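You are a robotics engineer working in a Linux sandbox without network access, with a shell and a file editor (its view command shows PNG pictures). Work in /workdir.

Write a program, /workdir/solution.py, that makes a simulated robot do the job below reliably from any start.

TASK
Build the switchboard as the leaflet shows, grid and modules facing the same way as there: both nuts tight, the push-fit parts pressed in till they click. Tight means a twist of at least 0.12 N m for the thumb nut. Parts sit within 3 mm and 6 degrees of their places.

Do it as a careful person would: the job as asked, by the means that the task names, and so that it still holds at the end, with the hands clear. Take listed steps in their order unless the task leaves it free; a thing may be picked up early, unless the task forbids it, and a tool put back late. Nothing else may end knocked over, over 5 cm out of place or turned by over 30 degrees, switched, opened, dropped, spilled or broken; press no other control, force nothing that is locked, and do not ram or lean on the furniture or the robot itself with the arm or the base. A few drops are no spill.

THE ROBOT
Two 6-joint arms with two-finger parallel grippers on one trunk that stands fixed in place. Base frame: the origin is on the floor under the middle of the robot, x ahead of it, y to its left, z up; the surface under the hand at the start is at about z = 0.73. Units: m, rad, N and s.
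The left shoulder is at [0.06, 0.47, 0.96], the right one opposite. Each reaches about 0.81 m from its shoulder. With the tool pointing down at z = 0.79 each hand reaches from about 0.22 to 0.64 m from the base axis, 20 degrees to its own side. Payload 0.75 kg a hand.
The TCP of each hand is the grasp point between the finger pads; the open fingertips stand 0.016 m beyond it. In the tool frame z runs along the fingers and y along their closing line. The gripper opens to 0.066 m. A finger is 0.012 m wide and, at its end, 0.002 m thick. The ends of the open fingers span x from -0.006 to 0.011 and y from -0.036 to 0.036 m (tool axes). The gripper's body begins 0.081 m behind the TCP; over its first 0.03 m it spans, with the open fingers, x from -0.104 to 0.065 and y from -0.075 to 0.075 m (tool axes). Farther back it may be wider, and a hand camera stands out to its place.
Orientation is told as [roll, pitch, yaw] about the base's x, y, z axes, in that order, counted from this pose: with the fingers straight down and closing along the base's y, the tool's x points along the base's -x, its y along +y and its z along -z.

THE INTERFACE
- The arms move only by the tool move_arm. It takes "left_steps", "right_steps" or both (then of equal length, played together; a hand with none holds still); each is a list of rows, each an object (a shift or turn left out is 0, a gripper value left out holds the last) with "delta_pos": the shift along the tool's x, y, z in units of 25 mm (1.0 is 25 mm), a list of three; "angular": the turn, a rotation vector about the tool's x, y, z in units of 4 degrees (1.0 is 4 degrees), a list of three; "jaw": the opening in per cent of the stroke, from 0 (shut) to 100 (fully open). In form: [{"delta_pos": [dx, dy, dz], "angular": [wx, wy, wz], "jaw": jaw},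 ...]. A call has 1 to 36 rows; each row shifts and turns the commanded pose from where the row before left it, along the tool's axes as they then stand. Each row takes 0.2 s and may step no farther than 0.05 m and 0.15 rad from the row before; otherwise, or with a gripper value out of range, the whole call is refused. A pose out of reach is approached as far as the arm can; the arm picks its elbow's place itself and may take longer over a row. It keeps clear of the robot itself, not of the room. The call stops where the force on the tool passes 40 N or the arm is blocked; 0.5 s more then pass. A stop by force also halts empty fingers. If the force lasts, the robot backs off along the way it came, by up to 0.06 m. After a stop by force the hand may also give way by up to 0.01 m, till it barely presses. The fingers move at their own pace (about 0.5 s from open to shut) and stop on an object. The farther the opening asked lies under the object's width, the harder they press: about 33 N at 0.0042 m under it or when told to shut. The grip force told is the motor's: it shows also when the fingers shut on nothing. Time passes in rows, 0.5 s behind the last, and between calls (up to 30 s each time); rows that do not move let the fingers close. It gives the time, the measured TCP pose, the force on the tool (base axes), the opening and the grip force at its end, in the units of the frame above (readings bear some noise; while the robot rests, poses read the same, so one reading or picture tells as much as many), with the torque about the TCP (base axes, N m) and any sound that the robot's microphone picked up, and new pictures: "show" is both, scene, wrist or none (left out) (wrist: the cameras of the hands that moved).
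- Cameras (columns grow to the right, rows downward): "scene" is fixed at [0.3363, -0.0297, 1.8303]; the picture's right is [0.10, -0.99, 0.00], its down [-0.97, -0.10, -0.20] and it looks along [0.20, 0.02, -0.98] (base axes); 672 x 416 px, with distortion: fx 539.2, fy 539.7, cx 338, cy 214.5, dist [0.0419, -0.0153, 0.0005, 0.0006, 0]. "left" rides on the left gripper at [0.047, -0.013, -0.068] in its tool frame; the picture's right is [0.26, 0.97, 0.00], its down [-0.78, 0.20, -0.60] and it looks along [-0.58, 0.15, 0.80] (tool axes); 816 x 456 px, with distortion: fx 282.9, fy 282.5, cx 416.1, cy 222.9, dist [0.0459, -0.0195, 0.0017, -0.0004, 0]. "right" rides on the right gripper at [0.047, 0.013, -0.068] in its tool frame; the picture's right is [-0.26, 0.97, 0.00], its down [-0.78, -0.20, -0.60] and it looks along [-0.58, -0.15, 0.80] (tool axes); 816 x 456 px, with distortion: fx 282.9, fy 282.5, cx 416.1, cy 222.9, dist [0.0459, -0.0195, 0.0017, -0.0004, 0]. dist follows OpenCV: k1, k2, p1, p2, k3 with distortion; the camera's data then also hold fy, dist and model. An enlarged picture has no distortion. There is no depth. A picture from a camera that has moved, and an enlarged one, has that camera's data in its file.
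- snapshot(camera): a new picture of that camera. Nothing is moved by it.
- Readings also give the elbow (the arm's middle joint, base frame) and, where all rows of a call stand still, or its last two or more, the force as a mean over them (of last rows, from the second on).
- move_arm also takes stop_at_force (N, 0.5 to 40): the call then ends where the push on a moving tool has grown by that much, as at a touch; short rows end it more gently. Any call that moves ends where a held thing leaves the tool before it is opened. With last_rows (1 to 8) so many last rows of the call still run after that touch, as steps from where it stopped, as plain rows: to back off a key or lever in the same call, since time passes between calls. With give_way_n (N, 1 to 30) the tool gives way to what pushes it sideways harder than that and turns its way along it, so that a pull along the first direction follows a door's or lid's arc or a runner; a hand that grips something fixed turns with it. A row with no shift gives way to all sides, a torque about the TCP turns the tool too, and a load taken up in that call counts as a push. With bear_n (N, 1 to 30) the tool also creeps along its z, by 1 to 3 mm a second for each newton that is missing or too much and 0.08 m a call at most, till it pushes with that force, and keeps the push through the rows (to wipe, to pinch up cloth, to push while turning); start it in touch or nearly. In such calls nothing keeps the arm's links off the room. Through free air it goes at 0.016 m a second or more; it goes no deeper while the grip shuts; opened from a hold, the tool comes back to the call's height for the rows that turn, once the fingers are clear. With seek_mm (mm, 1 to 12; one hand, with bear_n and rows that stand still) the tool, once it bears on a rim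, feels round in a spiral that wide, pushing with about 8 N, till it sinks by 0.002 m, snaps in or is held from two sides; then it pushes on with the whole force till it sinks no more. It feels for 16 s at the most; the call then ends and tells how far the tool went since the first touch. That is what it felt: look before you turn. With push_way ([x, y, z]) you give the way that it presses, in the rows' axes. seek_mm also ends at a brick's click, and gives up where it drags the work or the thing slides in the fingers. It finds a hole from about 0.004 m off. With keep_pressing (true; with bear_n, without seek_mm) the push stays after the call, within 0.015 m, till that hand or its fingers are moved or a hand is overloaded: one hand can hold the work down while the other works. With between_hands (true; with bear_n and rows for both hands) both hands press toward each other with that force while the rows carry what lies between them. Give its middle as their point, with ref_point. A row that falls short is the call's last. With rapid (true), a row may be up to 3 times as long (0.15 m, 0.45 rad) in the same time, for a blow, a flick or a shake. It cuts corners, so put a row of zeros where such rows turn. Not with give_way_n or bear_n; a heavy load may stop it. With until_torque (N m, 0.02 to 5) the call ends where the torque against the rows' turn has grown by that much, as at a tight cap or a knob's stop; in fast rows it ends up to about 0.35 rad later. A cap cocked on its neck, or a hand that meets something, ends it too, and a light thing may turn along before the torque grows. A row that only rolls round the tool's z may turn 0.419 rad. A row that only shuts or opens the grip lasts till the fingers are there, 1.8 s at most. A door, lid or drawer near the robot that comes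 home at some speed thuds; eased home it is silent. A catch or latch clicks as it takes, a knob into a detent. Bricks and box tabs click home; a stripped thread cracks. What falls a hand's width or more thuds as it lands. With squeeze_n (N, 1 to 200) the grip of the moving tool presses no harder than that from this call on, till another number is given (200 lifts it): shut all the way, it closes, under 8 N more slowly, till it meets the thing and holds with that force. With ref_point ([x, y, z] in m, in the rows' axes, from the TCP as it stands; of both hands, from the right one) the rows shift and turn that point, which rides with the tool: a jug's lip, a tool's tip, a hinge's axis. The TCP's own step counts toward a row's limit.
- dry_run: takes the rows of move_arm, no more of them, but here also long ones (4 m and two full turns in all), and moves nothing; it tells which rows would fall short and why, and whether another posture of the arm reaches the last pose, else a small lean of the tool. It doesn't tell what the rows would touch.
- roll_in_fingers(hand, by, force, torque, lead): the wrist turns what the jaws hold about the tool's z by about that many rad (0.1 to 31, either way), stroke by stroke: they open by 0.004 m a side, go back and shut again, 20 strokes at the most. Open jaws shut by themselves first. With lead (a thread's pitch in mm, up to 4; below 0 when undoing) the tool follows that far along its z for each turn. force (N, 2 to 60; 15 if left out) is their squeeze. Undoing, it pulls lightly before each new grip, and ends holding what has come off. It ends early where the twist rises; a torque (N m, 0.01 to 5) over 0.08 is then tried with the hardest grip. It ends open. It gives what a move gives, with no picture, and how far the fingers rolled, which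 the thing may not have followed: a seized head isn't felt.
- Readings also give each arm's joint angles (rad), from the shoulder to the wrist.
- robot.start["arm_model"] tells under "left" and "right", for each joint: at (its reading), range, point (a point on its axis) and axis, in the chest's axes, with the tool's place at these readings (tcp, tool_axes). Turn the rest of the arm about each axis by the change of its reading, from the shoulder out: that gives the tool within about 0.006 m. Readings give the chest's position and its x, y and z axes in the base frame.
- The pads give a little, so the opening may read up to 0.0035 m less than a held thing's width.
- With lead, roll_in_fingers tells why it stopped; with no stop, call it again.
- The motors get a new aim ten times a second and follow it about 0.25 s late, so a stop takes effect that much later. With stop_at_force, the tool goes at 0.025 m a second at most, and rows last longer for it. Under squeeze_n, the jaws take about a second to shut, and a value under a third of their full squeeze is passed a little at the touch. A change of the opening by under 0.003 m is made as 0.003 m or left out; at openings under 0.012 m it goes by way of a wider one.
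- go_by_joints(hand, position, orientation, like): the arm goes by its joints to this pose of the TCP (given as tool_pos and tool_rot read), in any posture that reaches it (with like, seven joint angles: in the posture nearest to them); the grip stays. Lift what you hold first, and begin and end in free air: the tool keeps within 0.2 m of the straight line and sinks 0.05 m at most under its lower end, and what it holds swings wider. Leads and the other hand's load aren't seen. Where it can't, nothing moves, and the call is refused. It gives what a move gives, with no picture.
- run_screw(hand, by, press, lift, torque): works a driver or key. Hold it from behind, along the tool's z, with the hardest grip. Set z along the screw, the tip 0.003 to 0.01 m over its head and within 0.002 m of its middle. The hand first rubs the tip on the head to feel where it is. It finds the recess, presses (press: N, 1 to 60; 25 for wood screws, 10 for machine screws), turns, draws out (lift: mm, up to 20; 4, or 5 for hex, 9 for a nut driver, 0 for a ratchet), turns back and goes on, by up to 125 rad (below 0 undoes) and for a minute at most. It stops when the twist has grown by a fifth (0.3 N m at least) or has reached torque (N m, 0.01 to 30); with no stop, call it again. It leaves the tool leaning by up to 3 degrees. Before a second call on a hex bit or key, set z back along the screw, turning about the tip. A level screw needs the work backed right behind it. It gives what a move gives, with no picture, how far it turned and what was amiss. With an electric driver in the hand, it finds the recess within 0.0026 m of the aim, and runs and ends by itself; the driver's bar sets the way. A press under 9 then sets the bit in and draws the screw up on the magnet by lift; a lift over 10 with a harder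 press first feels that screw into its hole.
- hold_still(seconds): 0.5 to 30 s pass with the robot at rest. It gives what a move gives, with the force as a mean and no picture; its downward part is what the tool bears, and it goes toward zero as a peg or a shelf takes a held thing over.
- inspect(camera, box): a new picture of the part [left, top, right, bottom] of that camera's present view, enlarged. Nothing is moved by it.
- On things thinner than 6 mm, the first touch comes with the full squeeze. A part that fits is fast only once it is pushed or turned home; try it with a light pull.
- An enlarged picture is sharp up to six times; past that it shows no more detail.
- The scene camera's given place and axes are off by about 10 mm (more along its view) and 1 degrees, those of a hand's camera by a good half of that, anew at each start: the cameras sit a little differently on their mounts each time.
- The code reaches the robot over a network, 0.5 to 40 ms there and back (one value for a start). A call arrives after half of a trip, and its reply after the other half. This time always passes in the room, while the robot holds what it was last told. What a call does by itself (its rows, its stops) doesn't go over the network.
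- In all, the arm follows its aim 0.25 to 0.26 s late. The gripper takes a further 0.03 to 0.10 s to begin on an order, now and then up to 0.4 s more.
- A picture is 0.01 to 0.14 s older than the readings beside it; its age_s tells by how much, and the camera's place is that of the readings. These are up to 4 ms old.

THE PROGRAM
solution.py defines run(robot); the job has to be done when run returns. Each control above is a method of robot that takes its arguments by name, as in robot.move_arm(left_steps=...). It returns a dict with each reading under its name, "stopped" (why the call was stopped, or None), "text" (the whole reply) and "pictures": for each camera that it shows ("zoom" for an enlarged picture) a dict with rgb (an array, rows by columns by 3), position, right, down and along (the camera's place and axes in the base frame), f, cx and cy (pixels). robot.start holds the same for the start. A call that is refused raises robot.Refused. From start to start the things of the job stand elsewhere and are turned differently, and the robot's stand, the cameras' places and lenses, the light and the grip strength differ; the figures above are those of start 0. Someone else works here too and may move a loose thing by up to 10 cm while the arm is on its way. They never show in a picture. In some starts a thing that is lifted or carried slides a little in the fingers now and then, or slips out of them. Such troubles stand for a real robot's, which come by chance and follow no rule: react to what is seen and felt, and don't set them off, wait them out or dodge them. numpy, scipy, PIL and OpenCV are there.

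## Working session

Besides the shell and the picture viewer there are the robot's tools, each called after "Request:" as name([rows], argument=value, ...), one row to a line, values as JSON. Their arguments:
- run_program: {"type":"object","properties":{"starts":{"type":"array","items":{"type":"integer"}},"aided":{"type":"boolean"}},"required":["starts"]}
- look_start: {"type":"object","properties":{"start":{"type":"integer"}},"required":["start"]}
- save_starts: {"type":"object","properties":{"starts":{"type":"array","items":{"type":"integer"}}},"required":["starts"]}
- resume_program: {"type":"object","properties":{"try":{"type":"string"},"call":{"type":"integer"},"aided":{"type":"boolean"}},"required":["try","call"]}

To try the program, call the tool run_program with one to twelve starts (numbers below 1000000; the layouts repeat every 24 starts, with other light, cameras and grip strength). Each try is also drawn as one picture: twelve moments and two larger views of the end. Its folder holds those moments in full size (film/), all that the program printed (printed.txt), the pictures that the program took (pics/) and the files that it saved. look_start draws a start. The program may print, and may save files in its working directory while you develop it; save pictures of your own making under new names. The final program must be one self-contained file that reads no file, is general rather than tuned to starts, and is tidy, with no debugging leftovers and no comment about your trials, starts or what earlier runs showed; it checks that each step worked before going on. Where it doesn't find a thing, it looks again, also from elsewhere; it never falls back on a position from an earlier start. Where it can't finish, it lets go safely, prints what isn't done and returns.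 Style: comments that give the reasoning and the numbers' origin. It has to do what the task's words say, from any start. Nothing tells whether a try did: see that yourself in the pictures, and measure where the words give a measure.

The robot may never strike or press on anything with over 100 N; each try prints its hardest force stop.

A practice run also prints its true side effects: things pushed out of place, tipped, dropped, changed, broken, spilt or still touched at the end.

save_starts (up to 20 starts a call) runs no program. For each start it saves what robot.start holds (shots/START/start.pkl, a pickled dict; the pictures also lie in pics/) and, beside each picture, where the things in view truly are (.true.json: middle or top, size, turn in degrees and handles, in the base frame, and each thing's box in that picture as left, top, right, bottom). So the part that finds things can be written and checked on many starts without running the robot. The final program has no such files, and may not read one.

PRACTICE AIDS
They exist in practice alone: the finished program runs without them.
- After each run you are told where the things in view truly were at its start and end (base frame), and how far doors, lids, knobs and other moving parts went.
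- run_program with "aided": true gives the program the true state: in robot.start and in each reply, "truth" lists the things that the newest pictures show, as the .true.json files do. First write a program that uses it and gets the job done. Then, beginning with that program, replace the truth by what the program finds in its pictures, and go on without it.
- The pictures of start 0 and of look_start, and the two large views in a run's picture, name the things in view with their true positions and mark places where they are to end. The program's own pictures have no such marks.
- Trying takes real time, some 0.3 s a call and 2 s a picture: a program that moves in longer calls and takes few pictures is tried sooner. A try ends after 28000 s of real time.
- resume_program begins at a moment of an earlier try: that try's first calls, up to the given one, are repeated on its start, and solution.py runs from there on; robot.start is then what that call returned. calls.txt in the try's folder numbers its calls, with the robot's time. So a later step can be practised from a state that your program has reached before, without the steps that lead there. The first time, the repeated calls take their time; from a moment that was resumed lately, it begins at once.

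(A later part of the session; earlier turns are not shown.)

```bash
cd /workdir && ls && wc -l src/*.py dev/*.py && cat mk.sh o.sh && cat src/00_head.py src/10_shape.py src/15_parts.py
```

```text
dev
mk.sh
o.sh
pics
runs
shots
solution.py
src
start0
w
  111 src/00_head.py
  105 src/10_shape.py
  105 src/15_parts.py
  242 src/20_vision.py
  102 src/25_search.py
   91 src/30_chart.py
  214 src/40_arm.py
   58 src/50_grasp.py
  170 src/60_bench.py
  117 src/64_plan.py
   97 src/68_hands.py
   39 dev/base0.py
   23 dev/draw.py
   41 dev/e1.py
   54 dev/e2.py
   65 dev/geo.py
   88 dev/harness.py
   32 dev/kin0.py
 1754 total
#!/bin/bash
# usage: mk.sh experiment.py
cat src/*.py dev/draw.py dev/harness.py $1 > solution.py && python -m py_compile solution.py && rm -rf __pycache__
#!/bin/bash
# usage: o.sh [run dir]
d=${1:-$(ls -d runs/* | tail -1)}
sed 's/ dq .*//; s/  */ /g; s/np.float64//g' $d/out.txt | cut -c1-${W:-260}
"""Builds the switchboard."""
import collections
import functools
import itertools

import cv2
import numpy as np
from scipy.linalg import block_diag
from scipy.spatial import ConvexHull, cKDTree
from scipy.spatial.transform import Rotation

MM = 0.001
DEG = np.pi / 180
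TABLE = 0.73  # height of the table top, from the task
UP = np.array([0.0, 0.0, 1.0])


# --------------------------------------------------------------------------------------
# Poses are 4 x 4 matrices; a twist is (shift, rotation vector) about a named point.
# --------------------------------------------------------------------------------------

def turn(vector):
    return cv2.Rodrigues(np.asarray(vector, float))[0]


def turn_of(R):
    return Rotation.from_matrix(R[:3, :3]).as_rotvec()


def rx(a):
    c, s = np.cos(a), np.sin(a)
    return np.array([[1.0, 0, 0], [0, c, -s], [0, s, c]])


def ry(a):
    c, s = np.cos(a), np.sin(a)
    return np.array([[c, 0, s], [0, 1.0, 0], [-s, 0, c]])


def rz(a):
    c, s = np.cos(a), np.sin(a)
    return np.array([[c, -s, 0], [s, c, 0], [0, 0, 1.0]])


def pose(p=(0, 0, 0), R=None):
    T = np.eye(4)
    T[:3, 3] = p
    if R is not None:
        T[:3, :3] = R
    return T


def inv(T):
    return pose(-T[:3, :3].T @ T[:3, 3], T[:3, :3].T)


def apply(T, points):
    return np.asarray(points, float) @ T[:3, :3].T + T[:3, 3]


def raised(T, dz):
    return pose(UP * dz) @ T


def twist_pose(twist, about):
    R = turn(twist[3:])
    return pose(about + twist[:3] - R @ about, R)


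def twist_of(D, about):
    return np.r_[apply(D, about) - about, turn_of(D)]


def yaw_of(T):
    return np.arctan2(T[1, 0] - T[0, 1], T[0, 0] + T[1, 1])


def tilt_of(T):
    return np.arccos(np.clip(T[2, 2], -1, 1))


def wrap(angle, period=2 * np.pi):
    return (angle + period / 2) % period - period / 2


def norm(v):
    return np.linalg.norm(v, axis=-1)


def unit(v):
    return v / np.maximum(norm(v), 1e-12)[..., None]


def spread_of(mm, degrees):
    """A twist's standard deviations, each given for all three axes or axis by axis."""
    return np.r_[np.ones(3) * mm * MM, np.ones(3) * degrees * DEG]


def lattice(low, high, pace):
    return np.array(list(itertools.product(*[np.linspace(a, b, int(np.ceil((b - a) / pace)) + 1) for a, b in zip(low, high)])))


def flat(T):
    """The pose of a part that stands on the table under T."""
    return pose((T[0, 3], T[1, 3], TABLE), rz(yaw_of(T)))


def on_table(mm, degrees):
    return spread_of((mm, mm, 0.05), (0.05, 0.05, degrees))


# --------------------------------------------------------------------------------------
# Shapes: unions of convex solids that can be ray-cast and whose edges can be looked for.
# --------------------------------------------------------------------------------------

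class Solid:
    """A convex solid. `lines` are its straight edges, `rings` its round ones."""

    def __init__(self, corners, colour, lines=(), rings=()):
        self.corners = np.array(corners, float) * MM
        self.planes = np.unique(ConvexHull(self.corners).equations.round(7), axis=0)
        self.colour = colour
        self.lines = np.array(lines, float).reshape(-1, 2, 3) * MM
        self.rings = np.array(rings, float).reshape(-1, 4) * MM


def prism(outline, z0, z1, colour):
    top = [(x, y, z1) for x, y in outline]
    return Solid(top + [(x, y, z0) for x, y in outline], colour, list(zip(top, top[1:] + top[:1])))


def box(x, y, wide, deep, z0, z1, colour, bevel=0.0, corner=0.0):
    """A rounded edge shows 0.29 of its radius inside of both its faces."""
    def ring(z, inset):
        return [(x + a * (wide / 2 - inset), y + b * (deep / 2 - inset), z)
                for a, b in ((-1, -1), (1, -1), (1, 1), (-1, 1))]
    cut = 0.29 * bevel
    lines = list(zip(ring(z0, 0.29 * corner), ring(z1, 0.29 * corner)))
    for level in ring(z0 + cut, cut), ring(z1 - cut, cut):
        lines += zip(level, level[1:] + level[:1])
    return Solid(ring(z0, 0) + ring(z1, 0), colour, lines)


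def cylinder(x, y, across, z0, z1, colour, bevel=0.0):
    angles = np.arange(16) * np.pi / 8
    r, cut = across / 2, 0.29 * bevel
    corners = [(x + r * np.cos(a), y + r * np.sin(a), z) for a in angles for z in (z0, z1)]
    rings = [(x, y, z1 - cut, r - cut)] + ([(x, y, z0 + cut, r - cut)] if z1 - z0 > 0.5 else [])
    solid = Solid(corners, colour, rings=rings)
    solid.barrel = np.array([x, y, z0 + bevel, z1 - bevel, r]) * MM
    return solid


class Shape:
    def __init__(self, solids, spacing):
        self.solids = solids
        self.planes = np.vstack([s.planes for s in solids])
        self.first = np.cumsum([0] + [len(s.planes) for s in solids])[:-1]
        self.owner = np.repeat(np.arange(len(solids)), [len(s.planes) for s in solids])
        self.colours = np.array([s.colour for s in solids], float)
        corners = np.vstack([s.corners for s in solids])
        self.low, self.high = corners.min(0), corners.max(0)
        self.middle = (self.low + self.high) / 2
        self.radius = norm(corners - self.middle).max()
        self.hull = corners[ConvexHull(corners).vertices]
        self.spacing = spacing * MM
        self.barrels = [s.barrel for s in solids if len(s.rings) == 2 and s.barrel[3] - s.barrel[2] > 3 * MM]
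        points, ways = [np.zeros((0, 3))], [np.zeros((0, 3))]
        for solid in solids:
            for a, b in solid.lines:
                length = norm(b - a)
                if length > 2.6 * MM:
                    n = max(2, round(length / self.spacing + 0.01))
                    rim = min(0.25, 1.0 * MM / length)  # corners are rounded: keep off them
                    share = rim + (1 - 2 * rim) * (np.arange(n) + 0.5) / n
                    points.append(a + np.outer(share, b - a))
                    ways.append(np.tile((b - a) / length, (n, 1)))
            for x, y, z, r in solid.rings:
                n = max(8, round(2 * np.pi * r / min(self.spacing, 2 * MM)))
                c, s = np.cos(np.arange(n) * 2 * np.pi / n), np.sin(np.arange(n) * 2 * np.pi / n)
                points.append(np.c_[x + r * c, y + r * s, np.full(n, z)])
                ways.append(np.c_[-s, c, np.zeros(n)])
        self.points, self.ways = np.vstack(points), np.vstack(ways)

    def edges(self, eye):
        """Edge points with their directions; a cylinder's outline depends on the eye."""
        points, ways = [self.points], [self.ways]
        for x, y, z0, z1, r in self.barrels:
            away = eye[:2] - (x, y)
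            spread = np.arccos(min(1.0, r / max(norm(away), 1e-9)))
            n = max(2, round((z1 - z0) / min(self.spacing, 2 * MM)))
            z = z0 + (z1 - z0) * (np.arange(n) + 0.5) / n
            for a in np.arctan2(away[1], away[0]) + np.array([-spread, spread]):
                points.append(np.c_[np.tile((x + r * np.cos(a), y + r * np.sin(a)), (n, 1)), z])
                ways.append(np.tile(UP, (n, 1)))
        return np.vstack(points), np.vstack(ways)

    def cast(self, eye, rays):
        """Distance, colour and normal where each ray first meets the shape."""
        slope = rays @ self.planes[:, :3].T
        slope[np.abs(slope) < 1e-9] = 1e-9
        t = -(self.planes[:, :3] @ eye + self.planes[:, 3]) / slope
        entries = np.where(slope < 0, t, -np.inf)
        enter = np.maximum.reduceat(entries, self.first, axis=1)
        leave = np.minimum.reduceat(np.where(slope > 0, t, np.inf), self.first, axis=1)
        enter[(enter > leave) | (enter < 0)] = np.inf
        solid = enter.argmin(1)
        face = np.where(self.owner == solid[:, None], entries, -np.inf).argmax(1)
        return enter.min(1), self.colours[solid], self.planes[face, :3]

    def distance(self, points):
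        """How far each point is outside the shape at least; below 0 inside."""
        beyond = points @ self.planes[:, :3].T + self.planes[:, 3]
        return np.maximum.reduceat(beyond, self.first, axis=1).min(1)


# --------------------------------------------------------------------------------------
# The parts, measured in enlarged pictures (mm). Each stands on z = 0, and +y is the way
# that is up in the leaflet: where the triangles, the earth pin and the red marks point.
# --------------------------------------------------------------------------------------

# Colours as the cameras give them in middling light; only their ratios matter.
TABLE_GREY, WHITE, DARK, BLACK = (128, 138, 151), (178, 186, 196), (58, 62, 74), (38, 42, 49)
RED, BRASS, WOOD, BROWN = (158, 52, 62), (180, 150, 60), (100, 78, 76), (115, 85, 75)
SLATE, TEAL, STEEL = (62, 70, 88), (47, 96, 120), (160, 170, 195)

RIM, PLATE, STUD = 36, 4, 86  # the case's height, the grid's thickness, a stud's distance from the middle
WIDE, BARS, ROUND = ("outlet", "regulator"), ("red bar", "black bar"), ("nut", "knob")
# The leaflet's modules in its order, with the middles of their windows in the grid.
WINDOWS = [("outlet", -24.67, -35), ("outlet", 24.67, -35), ("regulator", 25.75, 35),
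           ("switch", -37, 35), ("switch", -11.25, 35), ("switch", -62.75, -35), ("switch", 62.75, -35),
           ("pilot", -62.75, 35), ("fuse", 62.75, 35)]
MODULES = {kind for kind, _, _ in WINDOWS}
# The leaflet's steps: each part with its seat in the case's frame.
STEPS = [(kind, pose(np.array(place) * MM)) for kind, *place in [
    ("red bar", 0, 28, 10), ("black bar", 0, -28, 10), ("grid", 0, 0, RIM),
    ("nut", STUD, 0, RIM + PLATE), ("nut", -STUD, 0, RIM + PLATE), *[(*window, 28) for window in WINDOWS],
    ("cover", 0, 0, RIM), ("knob", 25.75, 35, 58)]]


def triangles(y, z):
    return [prism([(x - 6.4, y), (x + 6.4, y), (x, y + 8.4)], z, z + 0.2, WHITE) for x in (-30, 30)]


def case_shape():
    solids = [box(0, 0, 204, 152, 0, 10, WOOD)] + triangles(66.7, RIM)
    for side, colour in (1, RED), (-1, BLACK):
        solids += [box(side * 91, 0, 22, 152, 0, RIM, WOOD, 0.5, 0.5), box(0, side * 71, 160, 10, 0, RIM, WOOD, 0.5, 0.5),
                   cylinder(side * STUD, 0, 4.5, RIM, 51, STEEL)]
        for wall in -1, 1:
            solids += [box(wall * 32.25, side * 28, 2.5, 14, 10, 16.5, colour),
                       box(0, side * 28 + wall * 8.25, 62, 2.5, 10, 16.5, colour)]
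    return Shape(solids, 4)


def grid_shape():
    solids = [box(0, 0, 194.5, 28, 0, PLATE, SLATE), box(0, 0, 100, 14, PLATE, 14, SLATE, 0.8, 0.8)] + triangles(60, PLATE)
    for side in -1, 1:
        ends = sorted([-97.25, 97.25] + [x + way * (21.5 if kind in WIDE else 10.25)
                                         for kind, x, y in WINDOWS for way in (-1, 1) if y * side > 0])
        solids += [box((a + b) / 2, side * 35, b - a, 42, 0, PLATE, SLATE) for a, b in zip(ends[::2], ends[1::2])]
        solids += [box(0, side * 63.5, 194.5, 15, 0, PLATE, SLATE),
                   cylinder(side * STUD, 0, 6.6, PLATE - 0.1, PLATE + 0.05, BLACK)]
    return Shape(solids, 4)


def cover_shape():
    strips, skirt = [box(0, 0, 150, 24.4, 20, 22, TEAL)], []
    for side in -1, 1:
        strips += [box(0, side * 66.3, 150, 17, 20, 22, TEAL), box(side * 87.9, 0, 25.8, 149.6, 20, 22, TEAL, 0, 3)]
        skirt += [box(side * 99.55, 0, 2.5, 149.6, 0, 20, TEAL, 0, 3), box(0, side * 73.55, 196.6, 2.5, 0, 20, TEAL)]
    # The shadows under the strips are darker than the cover, so they count as part of it.
    shadows = [Solid(strip.corners / MM * (1, 1, 0.01), BLACK) for strip in strips]
    return Shape(strips + skirt + shadows, 4)


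def bar_shape(colour):
    return Shape([box(0, 0, 60, 12, 0, 15.3, colour, 0.5, 0.5)]
                 + [cylinder(12 * k, 0, 5.5, 15.3, 16.5, BRASS, 0.4) for k in range(-2, 3)], 2)


def module_shape(wide, *marks):
    return Shape([box(0, 0, wide, 44.2, 12, 30, WHITE, 0.5, 1.5), box(0, 0, wide - 3.2, 41.2, 0, 12, DARK, 0.5, 1), *marks], 2)


def dot(x, y, across):
    return cylinder(x, y, across, 30, 30.1, BLACK)


@functools.lru_cache(maxsize=64)
def finger_shape(gap):
    """The two fingers in the tool's frame; only their outlines near the tips are looked for."""
    solids = []
    for side in -1, 1:
        def section(z, low, high, inner, outer):
            return [(x, side * (gap / MM / 2 + y), z) for x, y in ((low, inner), (high, inner), (high, outer), (low, outer))]
        tip, waist = section(16.1, -1.15, 8.77, 0.05, 2.02), section(-30, -17.34, 18.19, 4.42, 21.53)
        solids.append(Solid(tip + waist, BLACK, list(zip(tip, waist))[:3] + [tip[:2]]))
        solids.append(Solid(waist + section(-44, -22, 22, 4.4, 28) + section(-70, -22, 30, 4.4, 34), BLACK))
    return Shape(solids, 1.5)


SHAPES = {
    "case": case_shape(),
    "grid": grid_shape(),
    "cover": cover_shape(),
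    "red bar": bar_shape((140, 60, 68)),
    "black bar": bar_shape((52, 57, 68)),
    "nut": Shape([cylinder(0, 0, 16, 0, 11, BRASS, 1), cylinder(0, 0, 7.1, 10.9, 11.05, (70, 58, 25))], 1.2),
    "knob": Shape([cylinder(0, 0, 24, 0, 14, BROWN, 2)], 1.5),
    "outlet": module_shape(45, dot(0, 11.1, 7.5), dot(-9.5, -7.9, 5.5), dot(9.5, -7.9, 5.5)),
    "regulator": module_shape(45, cylinder(0, 0, 6, 30, 38, (135, 148, 175), 0.8),
                              *[dot(17.5 * np.sin(k * 55 * DEG), 17.5 * np.cos(k * 55 * DEG), 2.1 + 0.4 * k)
                                for k in range(-2, 3)]),
    "switch": module_shape(22.8, box(0, 13.7, 8, 3.9, 33.9, 34.3, RED),
                           Solid([(8.5 * a, 18 * b, z) for a in (-1, 1) for b in (-1, 1) for z in (30, 32.2 + 1.6 * b)], WHITE)),
    "pilot": module_shape(22.8, box(0, 0, 13.4, 25.7, 30, 32, RED, 0.5)),
    "fuse": module_shape(22.8, box(0, 0, 13.6, 30, 30, 33, BLACK, 0.5)),
}
```

```bash
cd /workdir && cat src/20_vision.py src/25_search.py
```

```text
# --------------------------------------------------------------------------------------
# Seeing: a body is a (shape, pose) pair; its edges are looked for where it should be.
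# --------------------------------------------------------------------------------------

class Picture:
    def __init__(self, data):
        self.rgb = data["rgb"].astype(np.float32)
        self.size = np.array(self.rgb.shape[1::-1])
        self.f = np.array([data["f"], data.get("fy", data["f"])])
        self.centre = np.array([data["cx"], data["cy"]])
        self.dist = np.array(data.get("dist", np.zeros(5)), float)
        axes = np.array([data["right"], data["down"], data["along"]]).T
        self.T = pose(data["position"], Rotation.from_matrix(axes).as_matrix())
        self.blurs = {}

    @property
    def eye(self):
        return self.T[:3, 3]

    def project(self, points):
        local = (points - self.eye) @ self.T[:3, :3]
        # The lens polynomial folds back far outside the picture, so it is cut off there.
        x, y = np.moveaxis(local[..., :2] / np.maximum(local[..., 2:], 1e-4), -1, 0)
        k1, k2, p1, p2 = self.dist[:4]
        r2 = np.minimum(x * x + y * y, 3.2)
        grow = 1 + k1 * r2 + k2 * r2 * r2
        cx, cy = np.clip(x, -2, 2), np.clip(y, -2, 2)
        return np.stack([x * grow + 2 * p1 * cx * cy + p2 * (r2 + 2 * cx * cx),
                         y * grow + p1 * (r2 + 2 * cy * cy) + 2 * p2 * cx * cy], -1) * self.f + self.centre

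    def rays(self, pixels):
        flat = ((np.asarray(pixels, float) - self.centre) / self.f).reshape(-1, 1, 2)
        flat = cv2.undistortPoints(flat, np.eye(3), self.dist).reshape(-1, 2)
        return unit(np.c_[flat, np.ones(len(flat))]) @ self.T[:3, :3].T

    def inside(self, pixels, margin=2):
        return ((pixels > margin) & (pixels < self.size - 1 - margin)).all(-1)

    def scale(self, point):
        """Metres to a pixel at this point."""
        return max((point - self.eye) @ self.T[:3, 2], 0.02) / self.f[0]

    def blurred(self, sigma):
        sigma = 2 ** (round(2 * np.log2(sigma)) / 2)
        if sigma not in self.blurs:
            self.blurs[sigma] = cv2.GaussianBlur(self.rgb, (0, 0), sigma)
        return self.blurs[sigma]

    def sample(self, pixels, sigma=0.7):
        """The colours at a table (rows, columns, 2) of pixel places."""
        return cv2.remap(self.blurred(sigma), pixels.astype(np.float32), None, cv2.INTER_LINEAR,
                         borderMode=cv2.BORDER_REPLICATE)


def cast(eye, rays, bodies):
    """Distance, paint, brightness and index of the body (-1: the table) along each ray."""
    depth = np.where(rays[:, 2] < -0.01, (TABLE - eye[2]) / np.minimum(rays[:, 2], -0.01), 10.0)
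    # The table is put 3 mm low so that it cannot swallow a flat part whose pose is a bit off.
    depth += 3 * MM
    colour = np.tile(np.array(TABLE_GREY, float), (len(rays), 1))
    light, which = np.ones(len(rays)), np.full(len(rays), -1)
    for i, (shape, T) in enumerate(bodies):
        to = apply(T, shape.middle) - eye
        near = np.flatnonzero(to @ to - np.maximum(rays @ to, 0) ** 2 < shape.radius ** 2)
        if len(near):
            t, own, normal = shape.cast(apply(inv(T), eye), rays[near] @ T[:3, :3])
            hit = t < depth[near]
            # The light comes from above: upright faces have about 0.65 of a top's brightness.
            light[near[hit]] = 0.65 + 0.35 * (normal[hit] @ T[2, :3])
            depth[near[hit]], colour[near[hit]], which[near[hit]] = t[hit], own[hit], i
    return depth, colour, light, which


def contrast(a, b):
    return (b - a) / ((a + b) / 2 + 15)


class Edges:
    """The edge points of a body that should show in a picture, with the step in colour at each."""

    def __init__(self, picture, shape, T, others=()):
        self.picture, self.about = picture, apply(T, shape.middle)
        eye = picture.eye
        points, ways = shape.edges(apply(inv(T), eye))
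        points, ways = apply(T, points), ways @ T[:3, :3].T
        across = np.cross(unit(points - eye), ways)
        seen = picture.inside(picture.project(points), 4) & (norm(across) > 0.3)
        points, ways, across = points[seen], ways[seen], unit(across[seen])
        far = norm(points - eye)
        step = np.maximum(0.5 * MM, 1.2 * far / picture.f[0])
        targets = np.vstack([points + k * across * step[:, None] for k in (-1, 1, 0)])
        depth, paint, light, which = (a.reshape(3, len(points), *a.shape[1:])
                                      for a in cast(eye, unit(targets - eye), [(shape, T), *others]))
        own = which[:2] == 0
        shown = (depth[2] > far - 1.5 * MM) & own.any(0) & (own | (depth[:2] > far - 4 * MM)).all(0)
        jump = contrast(*(paint * light[..., None])[:2])
        keep = shown & (norm(jump) > 0.28)
        self.points, self.ways, self.jump = points[keep], ways[keep], jump[keep]
        # Where a thing meets the table its shadow blurs the edge, so those edges count little.
        foot = (which[:2] < 0).any(0) & (points[:, 2] < TABLE + 1.5 * MM)
        # Two faces of one paint differ by the light alone: in a shadow hardly, or the other way round.
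        self.crease = norm(contrast(*paint[:2]))[keep] < 0.28
        self.weight = np.where(foot[keep], 0.25, np.where(self.crease, 0.6, 1.0))

    def __len__(self):
        return len(self.points)

    def placed(self, twist):
        """Points, pixels and the edges' normals in the picture, with the body moved by a twist."""
        D = twist_pose(twist, self.about)
        points = apply(D, self.points)
        pixels, ahead = self.picture.project(np.stack([points, points + self.ways @ D[:3, :3].T * 1e-4]))
        along = unit(ahead - pixels)
        return points, pixels, np.c_[-along[:, 1], along[:, 0]]

    def slopes(self, points, pixels, normals):
        """Pixels along each normal for a unit of each part of a twist."""
        shift = ((self.picture.project(points + np.eye(3)[:, None] * 1e-5) - pixels) * normals).sum(2).T * 1e5
        return np.c_[shift, np.cross(points - self.about, shift)]

    def measure(self, twist, reach):
        """For each point: its slopes, how many pixels off the edge is, and how clear it is (0 to 1)."""
        points, pixels, normals = self.placed(twist)
        pace = max(0.5, reach / 10)
        offsets = np.arange(-round(reach / pace) - 2, round(reach / pace) + 3) * pace
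        line = pixels[:, None] + offsets[:, None] * normals[:, None]
        side = normals[:, None, ::-1] * (1.5, -1.5)
        profile = sum(self.picture.sample(line + k * side, max(0.7, 0.7 * pace)) for k in (-1, 0, 1)) / 3
        rise = (profile[:, 4:] - profile[:, :-4]) / (profile.mean(1, keepdims=True) + 15)
        size = norm(self.jump)
        # A response of 1 is the whole step in colour that is expected there.
        response = np.einsum("nkc,nc->nk", rise, self.jump / (size * np.minimum(size, 1.0))[:, None])
        response = np.where(self.crease[:, None], np.maximum(response, -0.6 * response), response)
        offsets = offsets[3:-3]
        peak = (response[:, 1:-1] >= response[:, :-2]) & (response[:, 1:-1] > response[:, 2:])
        liking = np.minimum(response[:, 1:-1], 0.6) * np.exp(-(offsets / reach) ** 2)
        best = np.where(peak, liking, -9).argmax(1)
        rows = np.arange(len(best))
        a, b, c = (response[rows, best + k] for k in range(3))
        fine = np.clip(0.5 * (a - c) / np.minimum(a - 2 * b + c, -1e-6), -0.5, 0.5)
        clear = np.clip((b - 0.05) / 0.15, 0, 1) * peak[rows, best] * self.picture.inside(pixels)
        return self.slopes(points, pixels, normals), offsets[best] + fine * pace, clear


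class Fit:
    """A twist for each set of edges that lays it onto its picture, and the share of it that agrees."""

    def __init__(self, sets, spread, coarse=False):
        """`spread` is the joint covariance of the twists before looking."""
        reaches, twists = [], np.zeros((len(sets), 6))
        for i, edges in enumerate(sets):
            J = edges.slopes(*edges.placed(np.zeros(6)))
            own = spread[6 * i:6 * i + 6, 6 * i:6 * i + 6]
            reach = 2.5 * np.sqrt(((J @ own) * J).sum(1).mean())
            radius = 1.6 * reach * edges.picture.scale(edges.about)
            # From far off, single edge points would take the wrong edges: slide the whole outline first.
            if coarse and reach > 8 and radius > 12 * MM:
                step = 3 * MM / norm(edges.points - edges.about).max()
                n = min(8, round(2.5 * np.sqrt(own[5, 5]) / step))
                _, D = slide(edges, min(radius, 0.11), np.arange(-n, n + 1) * step)[0]
                twists[i], reach = twist_of(D, edges.about), max(8, min(reach / 6, 20))
            reaches.append(np.clip(reach, 3.0, 40.0))
        last = 0
        while last < 2:
            last += max(reaches) <= 3.0
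            found = []
            for edges, twist, reach in zip(sets, twists, reaches):
                J, off, clear = edges.measure(twist, reach)
                # Edges are found to 0.4 pixels, and the shapes are true to 0.12 mm.
                noise = np.maximum(np.hypot(0.4, 0.12 * MM * norm(J[:, :3])), reach / 8)
                found.append((J / noise[:, None], (off + J @ twist) / noise, clear * edges.weight))
            for width in 6, 4, 3, 2, 2:
                infos, pulls, self.scores = [], [], []
                for edges, twist, (J, off, clear) in zip(sets, twists, found):
                    miss = off - J @ twist
                    # Neighbouring points err together: about six count as one measurement.
                    weight = clear / (1 + (miss / width) ** 2) ** 2 / 6
                    info, pull = J.T @ (J * weight[:, None]), J.T @ (weight * off)
                    # Shading shifts all edges of a body alike, by about a fifth of a pixel.
                    floor = np.r_[[0.2 * edges.picture.scale(edges.about)] * 3, [0.05 * DEG] * 3] ** 2
                    soften = np.linalg.inv(np.eye(6) + info * floor)
                    infos.append(soften @ info)
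                    pulls.append(soften @ pull)
                    due = np.where(edges.crease, np.maximum(clear, 0.3 * edges.weight), edges.weight)
                    self.scores.append(clear @ np.exp(-0.5 * (miss / 2.5) ** 2) / due.sum())
                info = block_diag(*infos)
                solved = np.linalg.solve(np.eye(len(info)) + info @ spread, np.c_[np.concatenate(pulls), info])
                self.pull, self.gain = solved[:, 0], solved[:, 1:]
                twists = (spread @ self.pull).reshape(-1, 6)
            reaches = [max(0.6 * reach, 3.0) for reach in reaches]
        self.motions = [twist_pose(twist, edges.about) for twist, edges in zip(twists, sets)]


def slide(edges, radius, turns=(0.0,), keep=1):
    """Coarse search: the best motions along the table (within `radius`, by these turns) with their scores."""
    picture, about = edges.picture, edges.about
    if len(edges) < 6:
        return []
    pace = max(1.0, max(1.2 * MM, radius / 14) / picture.scale(about))
    pick = np.arange(0, len(edges), 1 + len(edges) // 160)
    middle = picture.project(about)
    span = int(np.ceil(radius / picture.scale(about) / pace))
    placed = [edges.placed(np.r_[0, 0, 0, 0, 0, a])[1:] for a in turns]
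    extent = min(max(np.abs(p[pick] - middle).max() for p, _ in placed), 2 * picture.size.max())
    half = int(extent / pace) + span + 3
    lattice = middle + pace * np.stack(np.meshgrid(*[np.arange(-half, half + 1)] * 2), -1)
    patch = np.log(picture.sample(lattice, 0.7 * pace) + 15)
    slope = np.concatenate(np.gradient(patch, axis=(1, 0)), 2) * picture.inside(lattice)[..., None]
    slope = slope.reshape(-1, 6)
    shifts = np.array([s for s in itertools.product(range(-span, span + 1), repeat=2) if np.hypot(*s) <= span + 0.5])
    size = norm(edges.jump[pick])
    hue = edges.jump[pick] / (size * np.minimum(size, 1.0))[:, None]
    weight = edges.weight[pick] / edges.weight[pick].sum()
    stride = np.array([1, 2 * half + 1])
    scores = []
    for pixels, normals in placed:
        cells = np.clip(np.round((pixels[pick] - middle) / pace).astype(int) + half, span, 2 * half - span)
        wanted = (normals[pick, :, None] * hue[:, None]).reshape(-1, 6).astype(np.float32)
        response = np.einsum("nkc,nc->nk", slope[(cells @ stride)[:, None] + shifts @ stride], wanted)
        scores.append(weight @ np.clip(response / 0.22, -0.5, 1))
    scores, found = np.array(scores), []
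    for _ in range(keep):
        i, j = np.unravel_index(scores.argmax(), scores.shape)
        ray = picture.rays(middle + pace * shifts[j])[0]
        there = picture.eye + ray * (about[2] - picture.eye[2]) / min(ray[2], -0.05)
        found.append((float(scores[i, j]), twist_pose(np.r_[there - about, 0, 0, turns[i]], about)))
        scores[np.ix_(np.abs(wrap(np.array(turns) - turns[i])) < 25 * DEG, norm(shifts - shifts[j]) < 2.5)] = -1
    return found


def settle(picture, shape, T, spreads, others=()):
    """Fits one body from a rough pose, once for each spread: its score and its pose."""
    score = 0.0
    for spread in spreads:
        edges = Edges(picture, shape, T, others)
        if len(edges) < 10:
            return 0.0, T
        fit = Fit([edges], np.diag(spread ** 2))
        score, T = fit.scores[0], fit.motions[0] @ T
    return score, T


# --------------------------------------------------------------------------------------
# Searching: colour suggests places, the outline confirms one, the markings tell which
# part it is and which way it faces.
# --------------------------------------------------------------------------------------

CELL = 4 * MM
# The table between the robot's stand, the leaflet and the two walls.
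FIELD = np.stack(np.meshgrid(np.arange(0.23, 0.82, CELL), np.arange(-0.6, 0.6, CELL), indexing="ij"), -1)
# Parts that have the same outline, and the turns (degrees) that leave it as it is.
LOOKALIKES = [(WIDE, (0, 90, 180, 270)), (("switch", "pilot", "fuse"), (0, 180)), (BARS, (0,)),
              (("case",), (0, 180)), (("grid",), (0, 180))]


def tone(colour):
    """Colours on a scale where light only adds a constant; gloss and shade count less than hue."""
    level = np.log(np.asarray(colour, float) + 15)
    return level - 0.6 * level.mean(-1, keepdims=True)


def likely_places(picture, shape, bodies, count):
    """Points over the table where a patch has the shape's size and colour and is none of the bodies."""
    top = lattice(0.6 * shape.low * (1, 1, 0), 0.6 * shape.high * (1, 1, 0), shape.radius / 20)
    depth, paint, _ = shape.cast(UP, unit(top - UP))
    hit = np.isfinite(depth)
    wanted = np.median(tone(paint[hit]), axis=0) - tone(TABLE_GREY)
    points = np.dstack([FIELD, np.full(FIELD.shape[:2], TABLE + 1 - np.median(depth[hit]))])
    pixels = picture.project(points)
    rays = unit(points - picture.eye).reshape(-1, 3)
    free = picture.inside(pixels) & (cast(picture.eye, rays, bodies)[3] < 0).reshape(FIELD.shape[:2])
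    free = cv2.erode(free.astype(np.uint8), np.ones((3, 3))) > 0
    if free.sum() < 500:
        return []
    tones = tone(picture.sample(pixels))
    # The table is the smooth surface that most of the cells follow.
    x, y = np.moveaxis(FIELD - (0.5, 0), -1, 0)
    terms = np.dstack([x ** i * y ** j for i in range(3) for j in range(3)])
    A, b = terms[free][::5], tones[free][::5]
    off = b - np.percentile(b, 60, axis=0)
    for width in 0.2, 0.15, 0.1, 0.07:
        weight = 1 / (1 + (norm(off)[:, None] / width) ** 2)
        table = np.linalg.lstsq(A * weight, b * weight, rcond=None)[0]
        off = b - A @ table
    tones -= terms @ table
    share = tones @ wanted / (wanted @ wanted)
    liking = np.clip(np.minimum(share, 1) - norm(tones - share[..., None] * wanted) / norm(wanted), 0, 1) * free
    size = shape.radius / 2.5 / CELL
    liking = cv2.GaussianBlur(liking, (0, 0), size) - cv2.GaussianBlur(liking, (0, 0), 3 * size)
    peaks = (liking >= cv2.dilate(liking, np.ones((7, 7)))) & (liking > 0.02)
    return points[peaks][np.argsort(-liking[peaks])[:count]]


def outline_near(picture, kind, place, others):
    """The best fit of a part that stands on the table near this place: its score and its pose."""
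    shape, found = SHAPES[kind], []
    radius = min(10 * MM + 0.7 * shape.radius, 55 * MM)
    # Which edges show depends on the turn, so they are worked out anew every 30 degrees.
    for yaw in [0] if kind in ROUND else range(-165, 0, 30):
        T = pose((*place[:2], TABLE), rz(yaw * DEG))
        turns = [0.0] if kind in ROUND else np.arange(-12.5, 15, 5) * DEG
        found += [(score, D @ T) for score, D in slide(Edges(picture, shape, T, others), radius, turns, 2)]
    found = sorted(found, key=lambda f: -f[0])[:3]
    spreads = [on_table(1.5 + 0.03 * shape.radius / MM, 2), on_table(1, 1)]
    return max([settle(picture, shape, T, spreads, others) for score, T in found if score > 0.15] + [(0.0, None)],
               key=lambda f: f[0])


def likeness(picture, bodies, others):
    """For each of some bodies of one outline: the share of the colours in and round it that it explains."""
    shape, T = bodies[0]
    outline = picture.project(apply(T, shape.hull))
    pace = min(shape.radius / 30, 2 * MM) / picture.scale(T[:3, 3])
    low, high = np.maximum(outline.min(0) - 6 * pace, 0), np.minimum(outline.max(0) + 6 * pace, picture.size - 1)
    if (high - low).min() < 12 * pace:
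        return np.zeros(len(bodies))
    pixels = np.stack(np.meshgrid(*[np.arange(a, b, pace) for a, b in zip(low, high)]), -1)
    rays = picture.rays(pixels)
    which = cast(picture.eye, rays, [bodies[0], *others])[3].reshape(pixels.shape[:2])
    near = (cv2.dilate((which == 0).astype(np.uint8), np.ones((9, 9))) > 0) & (which <= 0)
    if (which == 0).sum() < max(300, 0.5 * (cast(picture.eye, rays, bodies[:1])[3] == 0).sum()):
        return np.zeros(len(bodies))
    blur = max(1.0, 0.9 / pace)
    seen, shares = tone(picture.sample(pixels, max(0.5, 0.9 * pace)))[near], []
    for body in bodies:
        _, paint, light, _ = cast(picture.eye, rays, [body, *others])
        drawn = tone(cv2.GaussianBlur((paint * light[:, None]).reshape(*near.shape, 3), (0, 0), blur))[near]
        shares.append(1 - (seen - drawn).var(0).sum() / (seen.var(0).sum() + drawn.var(0).sum()))
    return np.array(shares)


def identify(picture, kind, T, others):
    """The kind and facing that suit this outline best: edge score, likeness, kind and pose."""
    kinds, turns = next((group for group in LOOKALIKES if kind in group[0]), ((kind,), (0,)))
    # Pilot and fuse look the same both ways round, and keep the facing that they have.
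    options = [(other, T @ pose(R=rz(angle * DEG))) for other in kinds for angle in turns
               if not (angle and other in ("pilot", "fuse"))]
    bodies = [(SHAPES[other], turned) for other, turned in options]
    scores = np.array([settle(picture, *body, [spread_of(4, 1)], others)[0] for body in bodies])
    shares = likeness(picture, bodies, others)
    best = (scores + shares).argmax()
    return scores[best], shares[best], *options[best]
```

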